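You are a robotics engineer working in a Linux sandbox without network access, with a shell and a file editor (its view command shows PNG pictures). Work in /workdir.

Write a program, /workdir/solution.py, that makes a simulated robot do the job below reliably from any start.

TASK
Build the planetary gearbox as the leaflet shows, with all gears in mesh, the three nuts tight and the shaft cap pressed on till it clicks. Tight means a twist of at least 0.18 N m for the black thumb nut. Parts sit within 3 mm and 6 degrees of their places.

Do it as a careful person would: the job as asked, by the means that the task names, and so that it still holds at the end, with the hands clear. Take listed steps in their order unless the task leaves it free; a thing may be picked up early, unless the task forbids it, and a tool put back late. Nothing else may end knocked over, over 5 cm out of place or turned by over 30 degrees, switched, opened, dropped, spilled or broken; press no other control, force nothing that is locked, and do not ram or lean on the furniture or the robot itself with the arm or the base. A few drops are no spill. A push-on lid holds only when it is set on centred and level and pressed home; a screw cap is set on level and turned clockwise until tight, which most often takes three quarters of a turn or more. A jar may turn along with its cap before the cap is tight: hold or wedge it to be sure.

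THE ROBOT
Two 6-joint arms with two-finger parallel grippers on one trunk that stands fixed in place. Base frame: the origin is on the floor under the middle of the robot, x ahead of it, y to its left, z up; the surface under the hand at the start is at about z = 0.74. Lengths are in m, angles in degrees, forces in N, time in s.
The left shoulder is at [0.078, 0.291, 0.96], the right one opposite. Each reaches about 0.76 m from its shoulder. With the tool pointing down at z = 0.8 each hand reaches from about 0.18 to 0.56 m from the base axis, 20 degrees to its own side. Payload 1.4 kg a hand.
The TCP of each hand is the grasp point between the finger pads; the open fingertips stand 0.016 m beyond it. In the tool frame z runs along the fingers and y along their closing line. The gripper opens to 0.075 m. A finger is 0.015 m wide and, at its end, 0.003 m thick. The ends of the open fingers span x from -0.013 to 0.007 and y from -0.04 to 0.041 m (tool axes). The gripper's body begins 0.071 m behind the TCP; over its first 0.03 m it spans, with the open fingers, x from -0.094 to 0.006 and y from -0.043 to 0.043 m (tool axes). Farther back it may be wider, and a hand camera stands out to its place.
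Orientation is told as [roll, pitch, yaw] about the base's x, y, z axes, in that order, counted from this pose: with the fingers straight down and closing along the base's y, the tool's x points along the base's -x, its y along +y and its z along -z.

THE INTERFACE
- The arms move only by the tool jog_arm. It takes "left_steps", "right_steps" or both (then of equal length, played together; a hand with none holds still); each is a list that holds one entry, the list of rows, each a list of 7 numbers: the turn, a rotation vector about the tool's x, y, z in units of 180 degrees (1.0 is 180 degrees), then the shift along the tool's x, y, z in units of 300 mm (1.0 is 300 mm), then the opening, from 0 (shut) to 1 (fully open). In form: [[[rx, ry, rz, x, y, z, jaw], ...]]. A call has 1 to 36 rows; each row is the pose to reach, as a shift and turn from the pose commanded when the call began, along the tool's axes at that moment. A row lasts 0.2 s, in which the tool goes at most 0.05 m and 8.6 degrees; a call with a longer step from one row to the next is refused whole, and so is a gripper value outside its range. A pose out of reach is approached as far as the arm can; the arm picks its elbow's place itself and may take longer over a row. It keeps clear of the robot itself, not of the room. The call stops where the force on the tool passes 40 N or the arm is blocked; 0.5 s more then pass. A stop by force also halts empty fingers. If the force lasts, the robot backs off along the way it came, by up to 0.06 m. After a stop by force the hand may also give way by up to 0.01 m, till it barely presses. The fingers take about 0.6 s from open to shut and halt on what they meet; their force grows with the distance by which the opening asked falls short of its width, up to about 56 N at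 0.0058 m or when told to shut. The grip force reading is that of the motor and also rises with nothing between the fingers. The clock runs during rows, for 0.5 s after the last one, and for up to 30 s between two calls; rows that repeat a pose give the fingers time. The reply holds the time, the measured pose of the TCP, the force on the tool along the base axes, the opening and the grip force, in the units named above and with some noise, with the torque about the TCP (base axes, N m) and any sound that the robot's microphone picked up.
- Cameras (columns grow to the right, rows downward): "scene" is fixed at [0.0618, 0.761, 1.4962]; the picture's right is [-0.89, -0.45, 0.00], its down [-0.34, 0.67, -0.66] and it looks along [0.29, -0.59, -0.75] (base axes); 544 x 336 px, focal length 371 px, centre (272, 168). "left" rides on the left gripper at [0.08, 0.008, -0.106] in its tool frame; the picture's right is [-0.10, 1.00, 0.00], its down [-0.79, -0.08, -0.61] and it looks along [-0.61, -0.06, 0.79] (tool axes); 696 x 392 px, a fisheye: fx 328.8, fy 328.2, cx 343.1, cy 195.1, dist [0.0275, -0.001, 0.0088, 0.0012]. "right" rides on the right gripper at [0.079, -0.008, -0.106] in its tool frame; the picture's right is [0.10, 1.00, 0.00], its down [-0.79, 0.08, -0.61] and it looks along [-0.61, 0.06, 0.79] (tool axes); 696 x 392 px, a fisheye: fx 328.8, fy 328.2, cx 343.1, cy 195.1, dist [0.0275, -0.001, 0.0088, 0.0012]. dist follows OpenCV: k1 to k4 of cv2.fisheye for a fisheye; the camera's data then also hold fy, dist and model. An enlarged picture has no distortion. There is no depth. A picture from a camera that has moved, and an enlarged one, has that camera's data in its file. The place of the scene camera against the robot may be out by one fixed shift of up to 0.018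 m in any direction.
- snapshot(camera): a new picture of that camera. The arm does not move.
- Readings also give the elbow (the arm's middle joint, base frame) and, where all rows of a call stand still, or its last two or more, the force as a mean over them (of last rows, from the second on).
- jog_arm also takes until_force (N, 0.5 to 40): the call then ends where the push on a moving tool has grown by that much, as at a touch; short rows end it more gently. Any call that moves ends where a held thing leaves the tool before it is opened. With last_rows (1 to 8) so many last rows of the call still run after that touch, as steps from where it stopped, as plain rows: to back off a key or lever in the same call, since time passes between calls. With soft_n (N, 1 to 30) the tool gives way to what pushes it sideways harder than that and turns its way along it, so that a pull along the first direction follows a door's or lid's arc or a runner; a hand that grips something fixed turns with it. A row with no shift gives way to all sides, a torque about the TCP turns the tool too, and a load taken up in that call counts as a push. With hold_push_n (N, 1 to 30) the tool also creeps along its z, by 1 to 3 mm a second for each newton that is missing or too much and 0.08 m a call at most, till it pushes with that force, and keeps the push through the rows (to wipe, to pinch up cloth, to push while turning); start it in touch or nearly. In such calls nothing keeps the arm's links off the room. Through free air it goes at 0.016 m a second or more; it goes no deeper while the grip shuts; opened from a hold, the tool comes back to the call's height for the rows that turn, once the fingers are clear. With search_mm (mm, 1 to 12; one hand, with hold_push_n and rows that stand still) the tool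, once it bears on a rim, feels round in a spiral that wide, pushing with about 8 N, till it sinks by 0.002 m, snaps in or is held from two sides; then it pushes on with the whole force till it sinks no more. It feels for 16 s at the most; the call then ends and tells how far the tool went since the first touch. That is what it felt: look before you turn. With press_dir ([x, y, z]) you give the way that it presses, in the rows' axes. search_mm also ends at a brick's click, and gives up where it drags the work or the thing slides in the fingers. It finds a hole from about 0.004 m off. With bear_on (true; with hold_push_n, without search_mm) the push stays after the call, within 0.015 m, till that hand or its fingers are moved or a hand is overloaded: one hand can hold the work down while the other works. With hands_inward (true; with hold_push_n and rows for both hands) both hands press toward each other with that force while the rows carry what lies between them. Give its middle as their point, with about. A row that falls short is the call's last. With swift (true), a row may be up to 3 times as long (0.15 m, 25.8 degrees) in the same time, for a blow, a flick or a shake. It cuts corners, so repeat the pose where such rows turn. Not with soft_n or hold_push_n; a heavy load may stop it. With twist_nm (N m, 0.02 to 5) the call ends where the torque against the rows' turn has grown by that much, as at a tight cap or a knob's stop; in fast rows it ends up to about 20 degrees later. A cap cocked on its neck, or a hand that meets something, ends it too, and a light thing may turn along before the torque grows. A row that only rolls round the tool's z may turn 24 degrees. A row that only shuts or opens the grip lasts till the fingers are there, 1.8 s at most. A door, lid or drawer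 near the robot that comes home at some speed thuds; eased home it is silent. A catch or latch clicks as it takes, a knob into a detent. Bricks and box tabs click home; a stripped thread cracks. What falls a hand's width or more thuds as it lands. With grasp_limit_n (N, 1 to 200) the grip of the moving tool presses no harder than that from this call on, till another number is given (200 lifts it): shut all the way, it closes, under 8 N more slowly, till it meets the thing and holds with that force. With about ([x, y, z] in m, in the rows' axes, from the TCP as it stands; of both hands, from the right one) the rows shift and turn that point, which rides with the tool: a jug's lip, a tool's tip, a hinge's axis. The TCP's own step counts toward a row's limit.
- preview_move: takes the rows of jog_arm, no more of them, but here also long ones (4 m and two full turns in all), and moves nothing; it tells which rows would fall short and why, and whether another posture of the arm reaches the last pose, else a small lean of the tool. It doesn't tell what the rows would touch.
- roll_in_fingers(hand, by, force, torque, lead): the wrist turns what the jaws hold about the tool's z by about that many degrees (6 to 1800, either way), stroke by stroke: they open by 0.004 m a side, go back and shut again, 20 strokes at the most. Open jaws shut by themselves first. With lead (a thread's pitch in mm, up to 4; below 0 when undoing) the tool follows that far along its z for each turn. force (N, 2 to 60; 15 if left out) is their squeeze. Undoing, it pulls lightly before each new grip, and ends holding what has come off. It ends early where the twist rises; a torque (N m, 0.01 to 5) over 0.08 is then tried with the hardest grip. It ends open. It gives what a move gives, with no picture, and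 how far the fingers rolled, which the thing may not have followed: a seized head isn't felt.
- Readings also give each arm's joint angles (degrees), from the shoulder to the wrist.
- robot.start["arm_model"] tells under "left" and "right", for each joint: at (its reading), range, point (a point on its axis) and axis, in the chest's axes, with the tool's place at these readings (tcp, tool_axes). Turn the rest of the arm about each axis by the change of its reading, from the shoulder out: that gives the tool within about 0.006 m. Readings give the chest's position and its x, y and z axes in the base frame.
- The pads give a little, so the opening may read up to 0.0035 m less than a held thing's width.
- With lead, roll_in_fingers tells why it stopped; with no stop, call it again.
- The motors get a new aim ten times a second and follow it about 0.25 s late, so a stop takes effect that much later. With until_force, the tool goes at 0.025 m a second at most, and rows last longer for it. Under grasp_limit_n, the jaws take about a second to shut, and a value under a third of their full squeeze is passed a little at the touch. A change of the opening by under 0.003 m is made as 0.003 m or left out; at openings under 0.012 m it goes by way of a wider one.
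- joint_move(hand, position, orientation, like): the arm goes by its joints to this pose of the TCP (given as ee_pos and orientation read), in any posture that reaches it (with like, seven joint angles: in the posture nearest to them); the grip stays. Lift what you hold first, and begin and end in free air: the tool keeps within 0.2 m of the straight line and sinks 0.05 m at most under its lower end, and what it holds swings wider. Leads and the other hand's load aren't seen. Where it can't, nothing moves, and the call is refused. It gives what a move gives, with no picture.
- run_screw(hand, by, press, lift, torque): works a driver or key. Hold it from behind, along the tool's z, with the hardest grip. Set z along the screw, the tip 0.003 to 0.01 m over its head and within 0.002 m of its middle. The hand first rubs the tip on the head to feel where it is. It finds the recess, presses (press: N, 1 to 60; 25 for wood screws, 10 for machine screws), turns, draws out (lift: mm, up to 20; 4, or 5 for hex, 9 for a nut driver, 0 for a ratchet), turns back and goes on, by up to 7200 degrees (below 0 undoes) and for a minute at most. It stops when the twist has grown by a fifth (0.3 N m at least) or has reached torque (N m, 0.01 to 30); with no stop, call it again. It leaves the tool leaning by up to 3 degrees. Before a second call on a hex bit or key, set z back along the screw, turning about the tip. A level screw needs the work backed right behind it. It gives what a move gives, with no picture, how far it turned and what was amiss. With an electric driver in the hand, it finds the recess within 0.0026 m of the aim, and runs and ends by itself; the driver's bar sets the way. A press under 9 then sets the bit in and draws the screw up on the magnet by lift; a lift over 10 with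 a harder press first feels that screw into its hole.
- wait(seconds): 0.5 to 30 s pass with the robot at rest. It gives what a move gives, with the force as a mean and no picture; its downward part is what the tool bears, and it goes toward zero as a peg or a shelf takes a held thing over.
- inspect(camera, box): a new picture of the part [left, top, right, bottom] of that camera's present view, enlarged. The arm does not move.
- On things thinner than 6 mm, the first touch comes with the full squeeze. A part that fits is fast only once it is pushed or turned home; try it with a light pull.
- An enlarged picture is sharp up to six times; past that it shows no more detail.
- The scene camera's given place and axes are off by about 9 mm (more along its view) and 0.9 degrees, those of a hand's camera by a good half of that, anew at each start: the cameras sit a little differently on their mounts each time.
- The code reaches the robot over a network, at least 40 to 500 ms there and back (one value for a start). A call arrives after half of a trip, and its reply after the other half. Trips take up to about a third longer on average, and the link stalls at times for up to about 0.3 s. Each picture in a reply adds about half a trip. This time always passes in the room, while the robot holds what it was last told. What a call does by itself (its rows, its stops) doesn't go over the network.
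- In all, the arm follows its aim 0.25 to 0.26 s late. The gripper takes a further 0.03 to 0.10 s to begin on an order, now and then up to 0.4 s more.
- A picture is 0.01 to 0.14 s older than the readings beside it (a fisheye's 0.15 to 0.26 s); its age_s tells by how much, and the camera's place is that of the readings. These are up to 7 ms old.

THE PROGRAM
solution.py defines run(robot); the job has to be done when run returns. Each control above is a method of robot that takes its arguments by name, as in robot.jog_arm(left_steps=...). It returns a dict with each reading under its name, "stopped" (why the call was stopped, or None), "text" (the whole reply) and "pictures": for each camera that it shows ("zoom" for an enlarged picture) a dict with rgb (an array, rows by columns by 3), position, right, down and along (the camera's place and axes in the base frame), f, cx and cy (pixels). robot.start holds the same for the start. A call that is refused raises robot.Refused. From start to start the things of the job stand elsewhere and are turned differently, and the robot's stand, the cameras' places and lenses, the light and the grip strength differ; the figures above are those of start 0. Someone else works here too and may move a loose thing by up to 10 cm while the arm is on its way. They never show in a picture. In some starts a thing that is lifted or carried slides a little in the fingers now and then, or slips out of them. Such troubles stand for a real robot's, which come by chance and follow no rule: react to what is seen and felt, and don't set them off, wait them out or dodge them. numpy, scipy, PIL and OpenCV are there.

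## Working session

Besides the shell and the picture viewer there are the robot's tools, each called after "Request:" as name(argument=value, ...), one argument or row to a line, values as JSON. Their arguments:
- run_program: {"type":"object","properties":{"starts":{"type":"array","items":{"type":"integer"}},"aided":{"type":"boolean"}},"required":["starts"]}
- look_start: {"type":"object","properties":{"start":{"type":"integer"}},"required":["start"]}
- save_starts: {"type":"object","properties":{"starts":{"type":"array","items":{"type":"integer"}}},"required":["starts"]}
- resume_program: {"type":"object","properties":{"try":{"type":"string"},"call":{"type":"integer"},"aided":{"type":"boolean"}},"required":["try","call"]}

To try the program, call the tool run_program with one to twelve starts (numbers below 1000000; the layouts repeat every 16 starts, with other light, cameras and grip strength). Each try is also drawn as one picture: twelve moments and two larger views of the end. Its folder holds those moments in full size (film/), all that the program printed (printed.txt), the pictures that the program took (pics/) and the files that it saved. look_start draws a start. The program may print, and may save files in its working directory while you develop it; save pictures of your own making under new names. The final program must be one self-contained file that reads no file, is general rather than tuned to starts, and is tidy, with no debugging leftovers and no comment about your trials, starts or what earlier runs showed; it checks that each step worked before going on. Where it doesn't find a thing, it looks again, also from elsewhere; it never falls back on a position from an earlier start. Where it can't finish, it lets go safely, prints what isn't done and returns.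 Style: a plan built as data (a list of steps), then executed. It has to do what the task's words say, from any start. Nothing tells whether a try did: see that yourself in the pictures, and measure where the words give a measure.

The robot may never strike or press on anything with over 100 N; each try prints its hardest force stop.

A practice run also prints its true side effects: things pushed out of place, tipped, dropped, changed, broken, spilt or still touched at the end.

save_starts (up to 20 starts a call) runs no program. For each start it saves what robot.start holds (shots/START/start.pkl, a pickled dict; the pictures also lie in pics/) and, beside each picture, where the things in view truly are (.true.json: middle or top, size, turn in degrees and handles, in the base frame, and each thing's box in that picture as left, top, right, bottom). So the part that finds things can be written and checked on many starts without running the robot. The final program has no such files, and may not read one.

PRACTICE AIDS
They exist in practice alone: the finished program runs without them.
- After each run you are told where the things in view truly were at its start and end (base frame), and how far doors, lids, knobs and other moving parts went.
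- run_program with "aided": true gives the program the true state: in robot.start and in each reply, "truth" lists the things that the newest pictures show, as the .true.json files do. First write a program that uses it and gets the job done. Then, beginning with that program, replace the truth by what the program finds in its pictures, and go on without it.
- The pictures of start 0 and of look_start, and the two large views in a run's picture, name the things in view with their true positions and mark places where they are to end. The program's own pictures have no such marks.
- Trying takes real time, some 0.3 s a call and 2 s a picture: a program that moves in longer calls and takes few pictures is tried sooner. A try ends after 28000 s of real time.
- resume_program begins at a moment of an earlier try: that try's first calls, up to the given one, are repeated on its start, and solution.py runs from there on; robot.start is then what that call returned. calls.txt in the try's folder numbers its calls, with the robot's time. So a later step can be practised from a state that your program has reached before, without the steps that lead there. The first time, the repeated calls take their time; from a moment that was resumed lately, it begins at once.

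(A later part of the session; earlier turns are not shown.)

View /workdir/runs/031_start16/film.png

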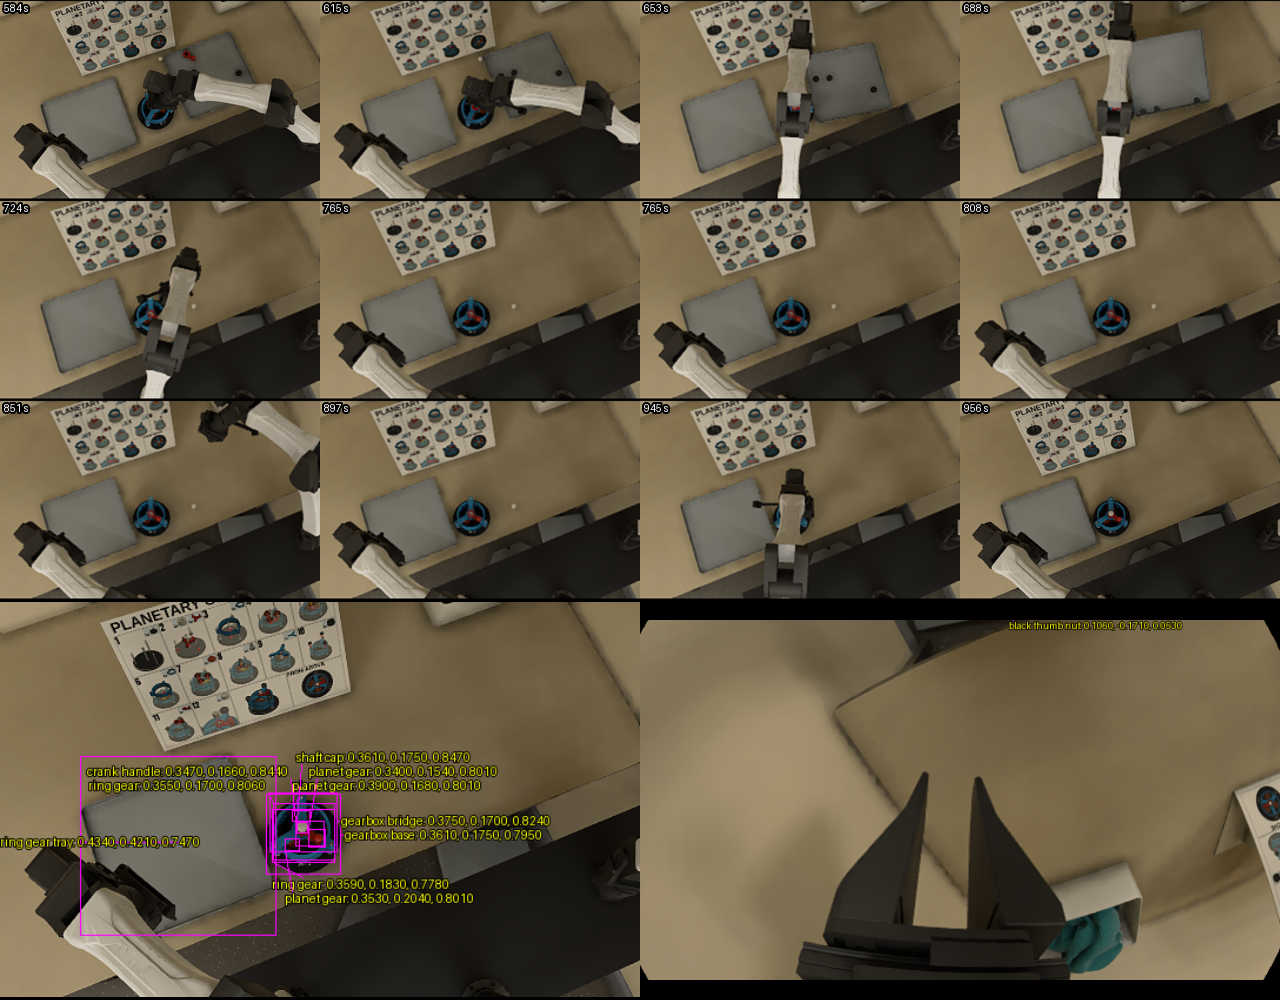

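```bash
cd /workdir && wc -l src/*.py && cat src/a_geom.py src/b_shape.py src/c_parts.py
```

```text
   83 src/a_geom.py
  147 src/b_shape.py
   62 src/c_parts.py
  189 src/d_fit.py
   86 src/e_hand.py
  285 src/f_arm.py
   77 src/g_spots.py
  212 src/h_scene.py
  101 src/i_ways.py
  280 src/j_work.py
   94 src/k_fasten.py
   57 src/m_plan.py
 1673 total
import itertools
import time
from collections import namedtuple

import cv2
import numpy as np
from scipy.linalg import block_diag
from scipy.spatial import ConvexHull
from scipy.spatial.transform import Rotation

# ------------------------------------------------------------------ poses (4 x 4, mm, degrees)

UP = np.array([0.0, 0.0, 1.0])


def pose(xyz=(0, 0, 0), turn=None):
    m = np.eye(4)
    m[:3, 3] = xyz
    if turn is not None:
        m[:3, :3] = turn
    return m


def spin(degrees):
    """Rotation matrix of a rotation vector given in degrees."""
    return Rotation.from_rotvec(np.asarray(degrees, float), degrees=True).as_matrix()


def rotvec(turn):
    return Rotation.from_matrix(turn[:3, :3]).as_rotvec(degrees=True)


def upright(xyz, yaw=0.0):
    return pose(xyz, spin(UP * yaw))


def inverse(m):
    return pose(-m[:3, :3].T @ m[:3, 3], m[:3, :3].T)


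def apply(m, points):
    return np.asarray(points, float) @ m[:3, :3].T + m[:3, 3]


def shifted(m, xyz):
    return pose(m[:3, 3] + xyz, m[:3, :3])


def turned(m, degrees, about):
    """The pose m turned by a rotation vector about a point."""
    r = spin(degrees)
    return pose(about + r @ (m[:3, 3] - about), r @ m[:3, :3])


def difference(m, reference):
    """Shift and turn that take the reference to m, along the reference's axes."""
    d = inverse(reference) @ m
    return np.r_[d[:3, 3], rotvec(d)]


def nudged(m, step):
    return m @ pose(step[:3], spin(step[3:]))


def yaw_of(m):
    return np.degrees(np.arctan2(m[1, 0] - m[0, 1], m[0, 0] + m[1, 1]))


def lean_of(m):
    return np.degrees(np.arccos(np.clip(m[2, 2], -1, 1)))


def wrap(angle, period=360.0):
    return (angle + period / 2) % period - period / 2


def polar(radius, degrees):
    a = np.radians(degrees)
    return np.stack([radius * np.cos(a), radius * np.sin(a)], -1)


def norm(v):
    return np.linalg.norm(v, axis=-1)
# ------------------------------------------------------------------ shapes made of upright slabs


def circle(radius, at=(0, 0)):
    return polar(radius, np.linspace(0, 360, int(24 + 2 * radius), endpoint=False)) + at


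def hole(radius, at=(0, 0)):
    return circle(radius, at)[::-1]


def rotated(loop, degrees):
    return np.asarray(loop, float) @ spin(UP * degrees)[:2, :2].T


class Slab:
    """Outlines (anticlockwise) and holes (clockwise) extruded from z0 to z1."""
    CELL = 0.25

    def __init__(self, loops, z0, z1, step=1.0, tone=0, seen=True):
        self.loops = [np.asarray(loop, float) for loop in loops]
        self.z0, self.z1, self.step, self.tone, self.seen = z0, z1, step, tone, seen
        corners = np.vstack(self.loops)
        self.low = corners.min(0) - 1
        self.size = np.ceil((corners.max(0) + 1 - self.low) / self.CELL).astype(int)
        self.mask = np.zeros(self.size[::-1], np.uint8)
        cv2.fillPoly(self.mask, [np.round((loop - self.low) / self.CELL * 16).astype(np.int32)
                                 for loop in self.loops], 1, shift=4)
        self.core = cv2.erode(self.mask, cv2.getStructuringElement(cv2.MORPH_ELLIPSE, (5, 5)))
        self.middle = (corners.min(0) + corners.max(0)) / 2
        self.radius = norm(corners - self.middle).max()

    def placed(self, at):
        """This slab at an upright pose."""
        loops = [rotated(loop, yaw_of(at)) + at[:2, 3] for loop in self.loops]
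        return Slab(loops, self.z0 + at[2, 3], self.z1 + at[2, 3], self.step, self.tone, self.seen)

    def covers(self, xy, mask):
        i = np.clip(((xy - self.low) / self.CELL + 0.5).astype(int), 0, self.size - 1)
        return mask[i[..., 1], i[..., 0]] > 0

    def holds(self, p):
        return (p[:, 2] > self.z0) & (p[:, 2] < self.z1) & self.covers(p[:, :2], self.mask)

    def hides(self, p, eye):
        """Which of the points p lie behind this slab as seen from the eye."""
        hidden = np.zeros(len(p), bool)
        margin = 0.3
        if self.z1 - self.z0 < 2 * margin:
            return hidden
        ray = eye - p
        rise = np.where(np.abs(ray[:, 2]) < 1e-6, 1e-6, ray[:, 2])
        ta, tb = (self.z0 + margin - p[:, 2]) / rise, (self.z1 - margin - p[:, 2]) / rise
        run = norm(ray[:, :2]) + 1e-6
        nearest = ((self.middle - p[:, :2]) * ray[:, :2]).sum(1) / run ** 2
        miss = norm(p[:, :2] + nearest[:, None] * ray[:, :2] - self.middle)
        half = np.sqrt(np.maximum(self.radius ** 2 - miss ** 2, 0)) / run
        t0 = np.maximum.reduce([np.minimum(ta, tb), nearest - half, np.zeros(len(p))])
        t1 = np.minimum.reduce([np.maximum(ta, tb), nearest + half, np.ones(len(p))])
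        k = np.flatnonzero(t1 > t0)
        if len(k):
            count = int(np.clip(((t1 - t0) * run)[k].max() / 1.2, 4, 30))
            t = t0[k, None] + (t1 - t0)[k, None] * np.linspace(0, 1, count)
            hidden[k] = self.covers(p[k, None, :2] + t[..., None] * ray[k, None, :2], self.core).any(1)
        return hidden

    def rims(self):
        """Rows of point, outward normal, and +1 on the top rim or -1 on the bottom rim."""
        rows = []
        for loop in self.loops:
            side = np.roll(loop, -1, 0) - loop
            ends = np.r_[0, np.cumsum(norm(side))]
            count = max(12, int(ends[-1] / self.step))
            s = (np.arange(count) + 0.5) * ends[-1] / count
            k = np.searchsorted(ends, s) - 1
            along = side[k] / norm(side[k])[:, None]
            xy = loop[k] + along * (s - ends[k])[:, None]
            for z, face in ((self.z1, 1), (self.z0, -1)):
                rows.append(np.c_[xy, np.full(count, z), along[:, 1], -along[:, 0], np.tile([0, face], (count, 1))])
        return np.vstack(rows)

    def skin(self):
        """Points all over the walls, some 2.5 mm apart."""
        xy = self.rims()
        xy = xy[xy[:, 6] > 0][::max(1, int(2.5 / self.step)), :2]
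        return np.vstack([np.c_[xy, np.full(len(xy), z)] for z in np.arange(self.z1, self.z0, -5.0)])

    def flanks(self, eye):
        """Rows as in rims, with 0 last, along the upright edges of the silhouette."""
        rows = [np.zeros((0, 7))]
        z = np.arange(self.z0 + 1, self.z1 - 0.5, self.step)
        for loop in self.loops:
            side = np.roll(loop, -1, 0) - loop
            out = np.c_[side[:, 1], -side[:, 0]] / norm(side)[:, None]
            facing = ((eye[:2] - loop) * out).sum(1) > 0
            before = np.roll(out, 1, 0)
            convex = before[:, 0] * out[:, 1] - before[:, 1] * out[:, 0] > 0
            for k in np.flatnonzero((facing != np.roll(facing, 1)) & convex):
                n = (out[k] + before[k]) / norm(out[k] + before[k])
                rows.append(np.c_[np.tile(loop[k], (len(z), 1)), z, np.tile([*n, 0, 0], (len(z), 1))])
        return np.vstack(rows)


class Shape:
    """A rigid part: its slabs, the turn after which it looks the same, and its colour."""

    def __init__(self, slabs, period=0, colour=None):
        self.slabs, self.period, self.colour = slabs, period, colour
        self.rims = [self.exposed(s, s.rims()) if s.seen else np.zeros((0, 7)) for s in slabs]
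        self.radius = max(norm(np.vstack(s.loops)).max() for s in slabs)
        self.height = max(s.z1 for s in slabs)
        self.skin = np.vstack([s.skin() for s in slabs if s.z1 - s.z0 > 1])

    def joined(self, other, at):
        """This shape with another one fixed to it."""
        return Shape([*self.slabs, *(slab.placed(at) for slab in other.slabs)], self.period, self.colour)

    def exposed(self, slab, rows):
        probe = rows[:, :3] + rows[:, 3:6] * 0.4 - np.outer(rows[:, 6], UP) * 0.3
        buried = np.zeros(len(rows), bool)
        for other in self.slabs:
            if other is not slab:
                buried |= other.holds(probe)
        return rows[~buried]

    def hides(self, p, eye):
        hidden = np.zeros(len(p), bool)
        for slab in self.slabs:
            k = np.flatnonzero(~hidden)
            hidden[k] = slab.hides(p[k], eye)
        return hidden

    def edges(self, eye):
        """The edges in sight of the eye. Rows of point, direction along, direction away, is-silhouette, tone."""
        found = []
        for slab, rims in zip(self.slabs, self.rims):
            if not slab.seen:
                continue
            rows = np.vstack([rims, self.exposed(slab, slab.flanks(eye))])
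            point, out, face = rows[:, :3], rows[:, 3:6], rows[:, 6]
            wall, level = ((eye - point) * out).sum(1) > 0, (eye[2] - point[:, 2]) * face > 0
            silhouette = (face == 0) | (wall != level)
            along = np.where(face[:, None] == 0, UP, out @ [[0, 1, 0], [-1, 0, 0], [0, 0, 0]])
            rows = np.c_[point, along, out + np.outer(face, UP), silhouette, slab.tone * silhouette]
            found.append(rows[wall | level | (face == 0)])
        rows = np.vstack(found)
        return rows[~self.hides(rows[:, :3] + 0.15 * rows[:, 6:9] * (1, 1, 0), eye)]
# ------------------------------------------------------------------ the kit (mm; z = 0 is a part's underside)

THIRDS = (0, 120, 240)
POST_CIRCLE, PIN_CIRCLE = 62.0, 30.0
PLATE_TOP, POST_TOP, SHAFT_TOP = 14.0, 100.0, 110.0


def spoke(start, end, half_width, degrees):
    tip = polar(half_width, np.linspace(-90, 90, 7)) + [end, 0]
    return rotated([(start, -half_width), *tip, (start, half_width)], degrees)


def wedge(r0, w0, r1, w1, degrees=0):
    return rotated([(r0, -w0), (r1, -w1), (r1, w1), (r0, w0)], degrees)


def pin(radius, at, z0, z1, step, bevel=1.0):
    return [Slab([circle(radius, at)], z0, z1 - bevel, step), Slab([circle(radius - bevel, at)], z1 - bevel - 0.5, z1, step)]


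def gear(phase):
    tooth = [(11.6, -1.88), (14.2, -2.08), (17.1, -0.77), (17.1, 0.77), (14.2, 2.08), (11.6, 1.88)]
    return [Slab([np.vstack([rotated(tooth, phase + a) for a in range(0, 360, 30)])], 1.3, 8.6),
            Slab([circle(11.9)], 0.4, 9.8)]


def carrier(z):
    slabs = [Slab([circle(13), hole(4.4)], z + 0.5, z + 7.8)]
    for a in THIRDS:
        slabs += [Slab([spoke(8, PIN_CIRCLE, 8.48, a)], z + 0.5, z + 7.8), *pin(4, polar(PIN_CIRCLE, a), z + 7.8, z + 26.1, 0.7)]
    return slabs


def hexagon(radius, phase):
    return polar(radius, np.arange(0, 360, 60) + phase)


FLUTES = np.arange(0, 360, 5)
SHAPES = {
    "base": Shape([Slab([circle(74.9)], 2.9, 12.9, 2.0, tone=-1),
                   Slab([wedge(42, 0.35, 49, 0.35, a) for a in range(0, 360, 15)], PLATE_TOP, PLATE_TOP + 0.01, 1.5, tone=1),
                   *pin(4, (0, 0), PLATE_TOP, SHAFT_TOP, 2.0),
                   *(s for a in THIRDS for s in pin(2.75, polar(POST_CIRCLE, a), PLATE_TOP, POST_TOP, 2.0, 0.8))],
                  120, "black"),
    "spacer": Shape([Slab([circle(8), hole(3.38)], 0.4, 9.55, 0.5)], 0, "white"),
    "red carrier": Shape(carrier(2), 120, "red"),
    "yellow carrier": Shape([*carrier(20), *gear(15), Slab([circle(8)], 9.8, 21)], 120, "yellow"),
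    "ring": Shape([Slab([circle(53.95), hole(47.9)], 0.5, 27.45, 2.0),
                   *(Slab([spoke(52, POST_CIRCLE, 8, a), hole(3.3, polar(POST_CIRCLE, a))], 0.5, 27.45) for a in THIRDS),
                   Slab([wedge(43.2, 0.83, 48.1, 3.78, a) for a in range(5, 360, 10)], 1.4, 8.4, 1.5)], 120, "blue"),
    "planet": Shape([*gear(0), Slab([circle(8), hole(4.3)], 9.8, 18.7, 0.6)], 30, "orange"),
    "sun": Shape([*gear(15), Slab([circle(9)], 9.8, 34.7), Slab([hexagon(8.63, 0), hole(4.3)], 34.7, 46, 0.6)], 60, "white"),
    "bridge": Shape([Slab([circle(19.95), hole(9.55)], 0.5, 7.8),
                     *(Slab([spoke(14, POST_CIRCLE, 8.97, a), hole(3.36, polar(POST_CIRCLE, a))], 0.5, 7.8, 1.2)
                       for a in THIRDS)], 120, "blue"),
    "nut": Shape([Slab([polar(12.35 + 0.4 * np.cos(np.radians(12 * FLUTES)), FLUTES), hole(3.4)], 4.5, 13.9, 0.7, tone=-1),
                  Slab([circle(8)], 0, 4.5, seen=False)], 30, "black"),
    "crank": Shape([Slab([circle(14), hexagon(8.94, 30)[::-1]], 0, 10.9), Slab([wedge(11, 6.9, 45, 6.9)], 0.2, 8.6),
                    Slab([circle(7, (38, 0))], 8.6, 30)], 360, "red"),
    "cap": Shape([Slab([circle(9)], 0.3, 13.5, 0.5)], 0, "white"),
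    "snag": Shape([Slab([circle(3)], 0, 10)]),  # something unseen that a finger has met
}
```

```bash
cd /workdir && cat src/i_ways.py src/j_work.py
```

```text
# ------------------------------------------------------------------ choosing an arm, a grip and a way to the seat

NIP = np.array([0.5, 0.0, 12.5])
TILTS = (0, 10, 20, 28, 36, 44)
ROUND = range(0, 180, 15)
GRIPS = {  # where in the part, direction of closing, width, height of the fingertips
    "base": [((0, 0), a, 8, 92) for a in ROUND],
    "spacer": [((0, 0), a, 16, 2) for a in ROUND],
    "red carrier": [(polar(21, a), a + 90, 17, 2.5) for a in THIRDS],
    "yellow carrier": [(polar(21, a), a + 90, 17, 21) for a in THIRDS],
    "ring": [(polar(51, a + b), a + b, 6, 13.5) for a in THIRDS for b in (30, 45, 60, 75, 90)],
    "planet": [((0, 0), a, 16, 11.5) for a in ROUND],
    "sun": [((0, 0), a, 18, 23) for a in ROUND],
    "bridge": [(polar(r, a), a + 90, 18, 1.8) for a in THIRDS for r in (30, 42)],
    "nut": [((0, 0), a, 26, 5) for a in ROUND],
    "crank": [((0, 0), a, 28, 2) for a in range(45, 136, 15)] + [((38, 0), a, 14, 16) for a in ROUND],
    "cap": [((0, 0), a, 18, 3.5) for a in ROUND],
}
OPEN_TO_LEAVE = 8.0
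TAKES = [(15, 0), (9, 0), (9, 3)]  # how much wider the fingers open and how much higher they grip, as room gets scarce
Way = namedtuple("Way", "cost body arm grip seat yaw")


class Grip:
    """A way to hold a part: the tool's pose in the part's frame."""

    def __init__(self, xy, closing, width, tips, tilt, wider):
        axes = attitude(closing - 90, tilt)
        depth = ((NIP - FINGER[0].corners) @ axes[2]).max()
        self.hold = pose(np.r_[xy, tips + depth] - axes @ NIP, axes)
        self.width, self.tips, self.tilt, self.opening = width, tips, tilt, width + wider


def grips_of(kind, wider, higher):
    return [Grip(xy, closing + flip, width, tips + higher, tilt, wider)
            for tilt in TILTS for xy, closing, width, tips in GRIPS[kind] for flip in (0, 180)]


class Seat(namedtuple("Seat", "host place yaws entry meshes", defaults=[False])):
    """Where a part is to go: a place in a host's frame, the yaws allowed there, the top of what it slides onto,
    and whether its teeth have to mesh."""

    def at(self, yaw, above=0.0):
        local = upright(self.place + above * UP, yaw)
        return self.host.at() @ local if self.host else local

    def depth(self):
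        return self.entry - self.place[2]


class Room:
    """Rates poses of the hand among the things as they stand."""

    def __init__(self, bodies):
        self.points = np.vstack([apply(body.at(), body.shape.skin) for body in bodies])
        self.known = {}

    def rate(self, arm, tool, gap, most):
        """The strain of going down to a pose and the height at which the hand has to stop above it, at most `most`."""
        key = (arm.side, gap, *np.round(tool[:3].ravel(), 1))
            self.known[key] = np.inf, 0.0
            if arm.ease(tool) > 2:
                above = max(headroom(tool, gap, self.points, 2.0), TABLE - lowest_point(tool, gap))
                ease = min(arm.ease(shifted(tool, UP * rise)) for rise in (above, max(SAFE - tool[2, 3], 0)))
                if ease > 2:
                    self.known[key] = (max(22 - ease, 0) / 10) ** 2, above
        strain, above = self.known[key]
        return (strain + above / 7 if above <= most else np.inf), above

    def landing(self, arm, hold, width, seat):
        """The cost, yaw and height of the best way to let a held part into a seat."""
        rated = [(self.rate(arm, seat.at(yaw) @ hold, width + OPEN_TO_LEAVE, max(seat.depth() - 6, 1.5)), yaw) for yaw in seat.yaws]
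        return min((cost + seat.meshes * max(above - 7, 0), yaw, above) for (cost, above), yaw in rated)


def takings(arms, bodies, candidates):
    """The ways to take one of some parts, cheapest first: cost, part, arm and grip."""
    room, found = Room(bodies), []
    for wider, higher in TAKES:
        for body, arm in itertools.product(candidates, arms):
            at = body.at()
            for grip in grips_of(body.kind, wider, higher) if norm(at[:2, 3] - arm.shoulder[:2]) < 720 else ():
                cost = ((grip.tilt - 10) / 12) ** 2 + room.rate(arm, at @ grip.hold, grip.opening, 1.0)[0]
                found += [(cost, body, arm, grip)] if cost < np.inf else []
        if found:
            break
    return sorted(found, key=lambda taking: taking[0])


def ways_to(seats, arms, bodies, candidates):
    """For each seat, the cheapest way to bring one of some parts there; where there is none, its cost is endless."""
    room = Room([body for body in bodies if body not in candidates])
    ways = [Way(np.inf, None, None, None, seat, None) for seat in seats]
    for cost, body, arm, grip in takings(arms, bodies, candidates):
        for k, way in enumerate(ways):
            if cost < way.cost:
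                landing, yaw, _ = room.landing(arm, grip.hold, grip.width, way.seat)
                if cost + landing < way.cost:
                    ways[k] = Way(cost + landing, body, arm, grip, way.seat, yaw)
    return ways
# ------------------------------------------------------------------ taking parts and putting them in their seats

IN_HAND = [0.5, 0.5, 0.4, 0.7, 0.7, 1.5]
SLID = [3, 3, 3, 5, 5, 5]
SEATED = [0.3, 0.3, 0.25, 0.3, 0.3, 0.3]
UNSEATED = [0.5, 0.5, 6, 3, 3, 10]
TURNING = ("red carrier", "yellow carrier", "planet", "sun", "crank", "nut", "cap")
HOPS = [(0, 0), (0, 0), (-2, 0), (2, 0), (0, 2), (0, -2), (-4, 0), (4, 0)]  # ahead and aside, where a hole is missed
ANY_YAW = range(0, 360, 15)
SLOW = 12.0
AWKWARD = 3.5  # the cost of a way from which a detour is considered


class Workshop(Scene):
    """The moves that the building is made of."""

    def __init__(self, robot, kinds):
        super().__init__(robot, kinds)
        self.seated, self.vacant = [], []

    def rise(self, arm, level=SAFE):
        tool = arm.at()
        if tool[2, 3] < level - 2:
            arm.move(shifted(tool, UP * (level - tool[2, 3])), stride=SLOW, rest=2)
            arm.take_bearings()

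    def grasp(self, arm, body, grip):
        """Looks at a part from just above, goes down and shuts the fingers on it."""
        self.use(arm).opening = grip.opening
        planned, clear = body.at(), UP * (body.shape.height - grip.tips + 12)
        self.travel(arm, shifted(planned @ grip.hold, clear + 12 * UP), rest=2)
        if not self.track(arm, self.view_of(arm, body, 25), body, PUSHED):
            self.locate(body, PUSHED)
            raise Trouble(f"the {body.kind} isn't seen where it was")
        tool = body.at() @ grip.hold
        if norm(difference(tool, planned @ grip.hold)) > 14:
            raise Trouble(f"the {body.kind} has been moved")
        arm.move(shifted(tool, clear), tool, stride=8, rest=2, until_force=30)
        if arm.at()[2, 3] > tool[2, 3] + 5:
            self.note_snags(arm)
            raise Trouble(f"the fingers met something beside the {body.kind}")
        arm.set_opening(0)
        if not arm.holds(grip.width):
            self.belief.loosen(body.slot, PUSHED)
            raise Trouble(f"the grip on the {body.kind} missed")

    def note_snags(self, arm):
        """Keeps later grips away from where the fingertips stand."""
        for along, side in itertools.product((-4, 5), (-1, 1)):
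            snag = Body(self.belief, "snag")
            snag.anchor = upright(apply(arm.at(), (along, side * (arm.gap / 2 + 1), 16)) - snag.shape.height * UP)
            self.bodies.append(snag)

    def take(self, way):
        self.grasp(way.arm, way.body, way.grip)
        if way.body.parent is None and way.body is not self.base:
            self.vacant.append((way.body.at(), way.body.shape.radius))
        way.body.gripped(way.arm, apply(way.grip.hold, NIP), IN_HAND)
        way.arm.load, way.arm.grip = way.body, way.grip

    def carry(self, arm, to):
        """Takes the held part up over all things, and across until it hangs over a pose."""
        over_all = TABLE + SHAFT_TOP + 12
        self.rise(arm, arm.at()[2, 3] + over_all - arm.load.at()[2, 3])
        self.travel(arm, shifted(to, UP * (over_all - to[2, 3])) @ inverse(arm.load.local()), rest=2)

    def let_go(self, arm, host, at, sigmas):
        body, arm.load = arm.load, None
        arm.set_opening(arm.grip.width + OPEN_TO_LEAVE)
        body.attach(host, at, sigmas)
        self.rise(arm)

    def spare_seats(self, body):
        """The places on the table where parts have lain that are free and have room for this one."""
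        others = [other for other in self.bodies if other is not body]
        return [Seat(None, home[:3, 3], ANY_YAW if radius > body.shape.radius + 5 else [yaw_of(home)], home[2, 3])
                for home, radius in self.vacant if radius >= body.shape.radius
                and not any(norm(other.at()[:2, 3] - home[:2, 3]) < min(radius, other.shape.radius) + 15 for other in others)]

    def put_aside(self, arm, seats):
        """Sets the held part down on the table, in the easiest of some places."""
        body = arm.load
        room = Room([other for other in self.bodies if other is not body])
        rated = [(*room.landing(arm, inverse(body.local()), arm.grip.width, seat), seat) for seat in seats]
        cost, yaw, _, seat = min(rated, key=lambda entry: entry[0], default=(np.inf, 0, 0, None))
        if cost == np.inf:
            raise Trouble(f"there is no place to put the {body.kind} down")
        self.carry(arm, seat.at(yaw))
        arm.move(seat.at(yaw, 14) @ inverse(body.local()), stride=20)
        arm.move(seat.at(yaw, -1) @ inverse(body.local()), stride=3, rest=2, until_force=20)
        self.let_go(arm, None, seat.at(yaw), [3, 3, 1, 0.2, 0.2, 5])

    def free_spot(self, wish):
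        """The place nearest to a wish where the base has bare table all round it, or None."""
        self.travel(self.use(self.left), self.vantage(self.left, wish, 350), rest=2)
        overview = Overview(self.left)
        hues = cv2.medianBlur(overview.rgb, 9) + 1.0
        hues /= hues.sum(2, keepdims=True)
        from_base = norm(GROUND[..., :2] - self.base.at()[:2, 3])
        around = overview.valid & (np.abs(from_base - 92) < 6)
        if not around.any():
            return None
        bare = (overview.valid & (norm(hues - np.median(hues[around], axis=0)) < 0.04)) | (from_base < 88)
        room = CELL * cv2.distanceTransform(bare.astype(np.uint8), cv2.DIST_L2, 5)
        best = np.unravel_index((norm(GROUND - wish) + 6 * np.maximum(92 - room, 0)).argmin(), room.shape)
        return GROUND[best] if room[best] > 80 else None

    def stand_base(self):
        """Sets the base down near the arms, turned so that its posts are least in the left hand's way."""
        at = self.base.at()
        wish = np.array([max(min(body.at()[0, 3] for body in self.bodies) + 35, 330), at[1, 3], TABLE])
        spot = self.free_spot(wish) if at[0, 3] > wish[0] + 25 else None
        place = at[:3, 3] if spot is None else np.r_[spot[:2], at[2, 3]]
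        turn = wrap(self.left.bearing(place) + 30 - yaw_of(at), 60)
        if norm(place - at[:3, 3]) < 15 and abs(turn) < 10:
            return
        way, = ways_to([Seat(None, place, [yaw_of(at) + turn], place[2])], self.arms, self.bodies, [self.base])
        if way.cost == np.inf:
            raise Trouble("the base is out of reach")
        self.take(way)
        arm, end = way.arm, way.seat.at(way.yaw) @ way.grip.hold
        arm.move(shifted(arm.at(), 14 * UP), stride=5)
        arm.move(shifted(end, 12 * UP), stride=SLOW, swing=4)
        arm.move(end, stride=3, rest=2)
        at = self.base.at()
        self.let_go(arm, None, upright(np.r_[at[:2, 3], place[2]], yaw_of(at)), [4, 4, 1, 0.15, 0.15, 3])
        if not self.locate(self.base, PUSHED):
            raise Trouble("the base didn't get where it was to go")

    def watch(self, arm, seat, body):
        """Takes one picture of the gearbox and a part. Returns whether the part was seen."""
        for part in self.seated:
            self.belief.loosen(part.slot, [0.05, 0.05, 0, 0, 0, 1.0 if part.kind in TURNING else 0.05])
        self.belief.loosen(self.base.slot, [0.3, 0.3, 0, 0, 0, 0.2])
        middle = 0.65 * apply(body.at(), UP * body.shape.height / 3) + 0.35 * apply(self.base.at(), 40 * UP)
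        view = arm.look(middle, 80)
        if not self.track(arm, view, self.base, PUSHED):
            raise Trouble("the gearbox isn't seen where it was")
        if seat.host is not self.base:
            self.track(arm, view, seat.host, [0, 0, 0, 0, 0, 15])
        return self.track(arm, view, body, SLID if body is arm.load else UNSEATED)

    def line_up(self, arm, seat, yaw, above):
        """Brings the held part to a height over its seat, looking and correcting until it is there."""
        body = arm.load
        for attempt in range(4):
            if not self.watch(arm, seat, body):
                raise Trouble(f"the {body.kind} isn't seen in the hand")
            miss = difference(body.at(), seat.at(yaw, above))
            dlog("miss", miss)
            if norm(miss[:2]) < 0.9 + 0.2 * attempt and -2.5 < miss[2] < 4.5 and norm(miss[3:]) < 2:
                return
            if attempt:
                arm.make_up_for_lag()
            goal = seat.at(yaw, above) @ inverse(body.local())
            arm.move(shifted(goal, UP * max(miss[2], 0)), goal, stride=SLOW, rest=3)

    def insert(self, arm, seat):
        """Carries the held part over its seat and slides it on as far as the hand can follow. Returns its yaw."""
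        body = arm.load
        room = Room([other for other in self.bodies if other is not body])
        cost, yaw, above = room.landing(arm, inverse(body.local()), arm.grip.width, seat)
        if cost == np.inf:
            raise Trouble(f"the {body.kind} can't be brought to its seat as it is held")

        def tool(height, turn=0.0):
            return seat.at(yaw + turn, height) @ inverse(body.local())

        def lower(height, *stations, **options):
            """Whether the part gets down to a height."""
            arm.move(*stations, rest=2, until_force=28, **options)
            dlog("lower", height, difference(body.at(), seat.at(yaw, height)))
            return difference(body.at(), seat.at(yaw, height))[2] < 3

        self.carry(arm, seat.at(yaw))
        entered = max(above, seat.depth() - 8)
        for ahead, aside in HOPS:
            self.line_up(arm, seat, yaw, seat.depth() + 5)
            hop = spin(UP * angles_of(arm.at())[0]) @ (ahead, aside, 0)
            if lower(entered, shifted(tool(seat.depth() + 3), hop), shifted(tool(entered - 1), hop), stride=2.5):
                break
            arm.move(shifted(arm.aim(), UP * (seat.depth() + 7 - entered)), stride=5, rest=2)
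            arm.take_bearings()
        else:
            raise Trouble(f"the {body.kind} doesn't slide on")
        if entered > above + 1:
            self.belief.loosen(body.slot, [1, 1, 0.5, 0.5, 0.5, 0.5])
            self.watch(arm, seat, body)
            dlog("entered", difference(body.at(), seat.at(yaw, entered)))
            if not lower(above, tool(above), stride=5) and body.kind in TURNING:
                lower(above, *(tool(above + 2, turn) for turn in (-6, 6, -12, 12, 0)), tool(above), swing=3)
        return yaw

    def sits(self, arm, seat, body):
        """Whether a part is seen to be down in its seat."""
        if not self.watch(arm, seat, body) and not self.locate(body, UNSEATED):
            return False
        miss = difference(body.at(), seat.at(yaw_of(body.local())))
        dlog("sits", body.kind, miss)
        return norm(miss[:2]) < 2.5 and -4 < miss[2] < 2.2 and norm(miss[3:5]) < 6

    def detour(self, body, direct):
        """A way to a spare place from which a part gets to its seat more easily than it does now, or None."""
        def to_go(way, at):
            return min(way.cost, 20 + norm(at[:2, 3] - direct.seat.at(0)[:2, 3]) / 25)

        others, least, best = [other for other in self.bodies if other is not body], to_go(direct, body.at()) - 1.5, None
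        for way in ways_to(self.spare_seats(body), self.arms, self.bodies, [body]):
            if 0.3 * way.cost < least:
                there = Body(Belief(), body.kind)
                there.anchor = way.seat.at(way.yaw)
                cost = 0.3 * way.cost + to_go(*ways_to([direct.seat], self.arms, [*others, there], [there]), there.at())
                if cost < least:
                    least, best = cost, way
        return best

    def way_for(self, kind, seats):
        """The way to the hardest of some seats, after moving a part to a better place if that helps."""
        for detours_left in (2, 1, 0):
            loose = [body for body in self.bodies if body.kind == kind and body not in self.seated]
            loose = [body for body in loose if body.parent] or loose
            way = max(ways_to(seats, self.arms, self.bodies, loose), key=lambda way: way.cost)
            body = way.body or min(loose, key=lambda body: norm(body.at()[:2, 3] - self.base.at()[:2, 3]))
            detour = self.detour(body, way) if way.cost > AWKWARD and detours_left else None
            dlog("WAY", way.arm and (way.arm.side, way.grip.tilt, way.grip.opening), "cost %.1f" % way.cost, detour and ("DETOUR", detour.arm.side, detour.grip.tilt, detour.seat.place, detour.cost))
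            if detour is None:
                break
            self.take(detour)
            self.put_aside(detour.arm, [detour.seat._replace(yaws=[detour.yaw])])
        if way.cost == np.inf:
            self.bodies = [other for other in self.bodies if other.kind != "snag"]
            self.locate(body, PUSHED)
            raise Trouble(f"there is no way to bring the {kind} to its seat")
        return way

    def fit(self, kind, seats_of):
        """Takes a part of a kind and puts it into one of its seats that is still free."""
        self.find(kind)
        way = self.way_for(kind, [seat for seat in seats_of(self) if all(norm(body.at()[:3, 3] - seat.at(0)[:3, 3]) > 9
                                                                         for body in self.seated if body.kind == kind)])
        arm, body, seat = way.arm, way.body, way.seat
        self.take(way)
        arm.heard.clear()
        yaw = self.insert(arm, seat)
        self.let_go(arm, seat.host, seat.at(yaw), np.add(SEATED, [0, 0, 0, 0, 0, 4 if kind in TURNING else 0]))
        if not self.sits(arm, seat, body):
            raise Trouble(f"the {kind} doesn't sit in its seat")
        self.seated.append(body)
        body.seat = seat
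        if kind not in TURNING:
            self.base.shape = self.base.shape.joined(body.shape, upright(seat.place))
            self.bodies.remove(body)

    def recover(self):
        """After a trouble: gets the hands empty and up, and makes sure of the gearbox."""
        arm = self.working
        if arm.load and not arm.holds(arm.grip.width):
            body, arm.load = arm.load, None
            body.attach(None, upright((*body.at()[:2, 3], TABLE), yaw_of(body.at())), UNKNOWN_PLACE)
            self.lose(body)
        if arm.load:
            self.put_aside(arm, self.spare_seats(arm.load))
        if arm.opening == 0:
            arm.set_opening(arm.gap + OPEN_TO_LEAVE)
        self.rise(arm)
        if self.base in self.missing or not self.locate(self.base, PUSHED):
            self.find("base")

    def leave(self):
        """Puts down what is held and takes the hands clear."""
        arm = self.working
        try:
            if arm.load and arm.holds(arm.grip.width):
                self.put_aside(arm, self.spare_seats(arm.load))
        except Trouble as trouble:
            print(trouble)
        arm.load = None
        arm.set_opening(arm.gap + OPEN_TO_LEAVE)
        self.rise(arm)
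        self.park(arm)
```

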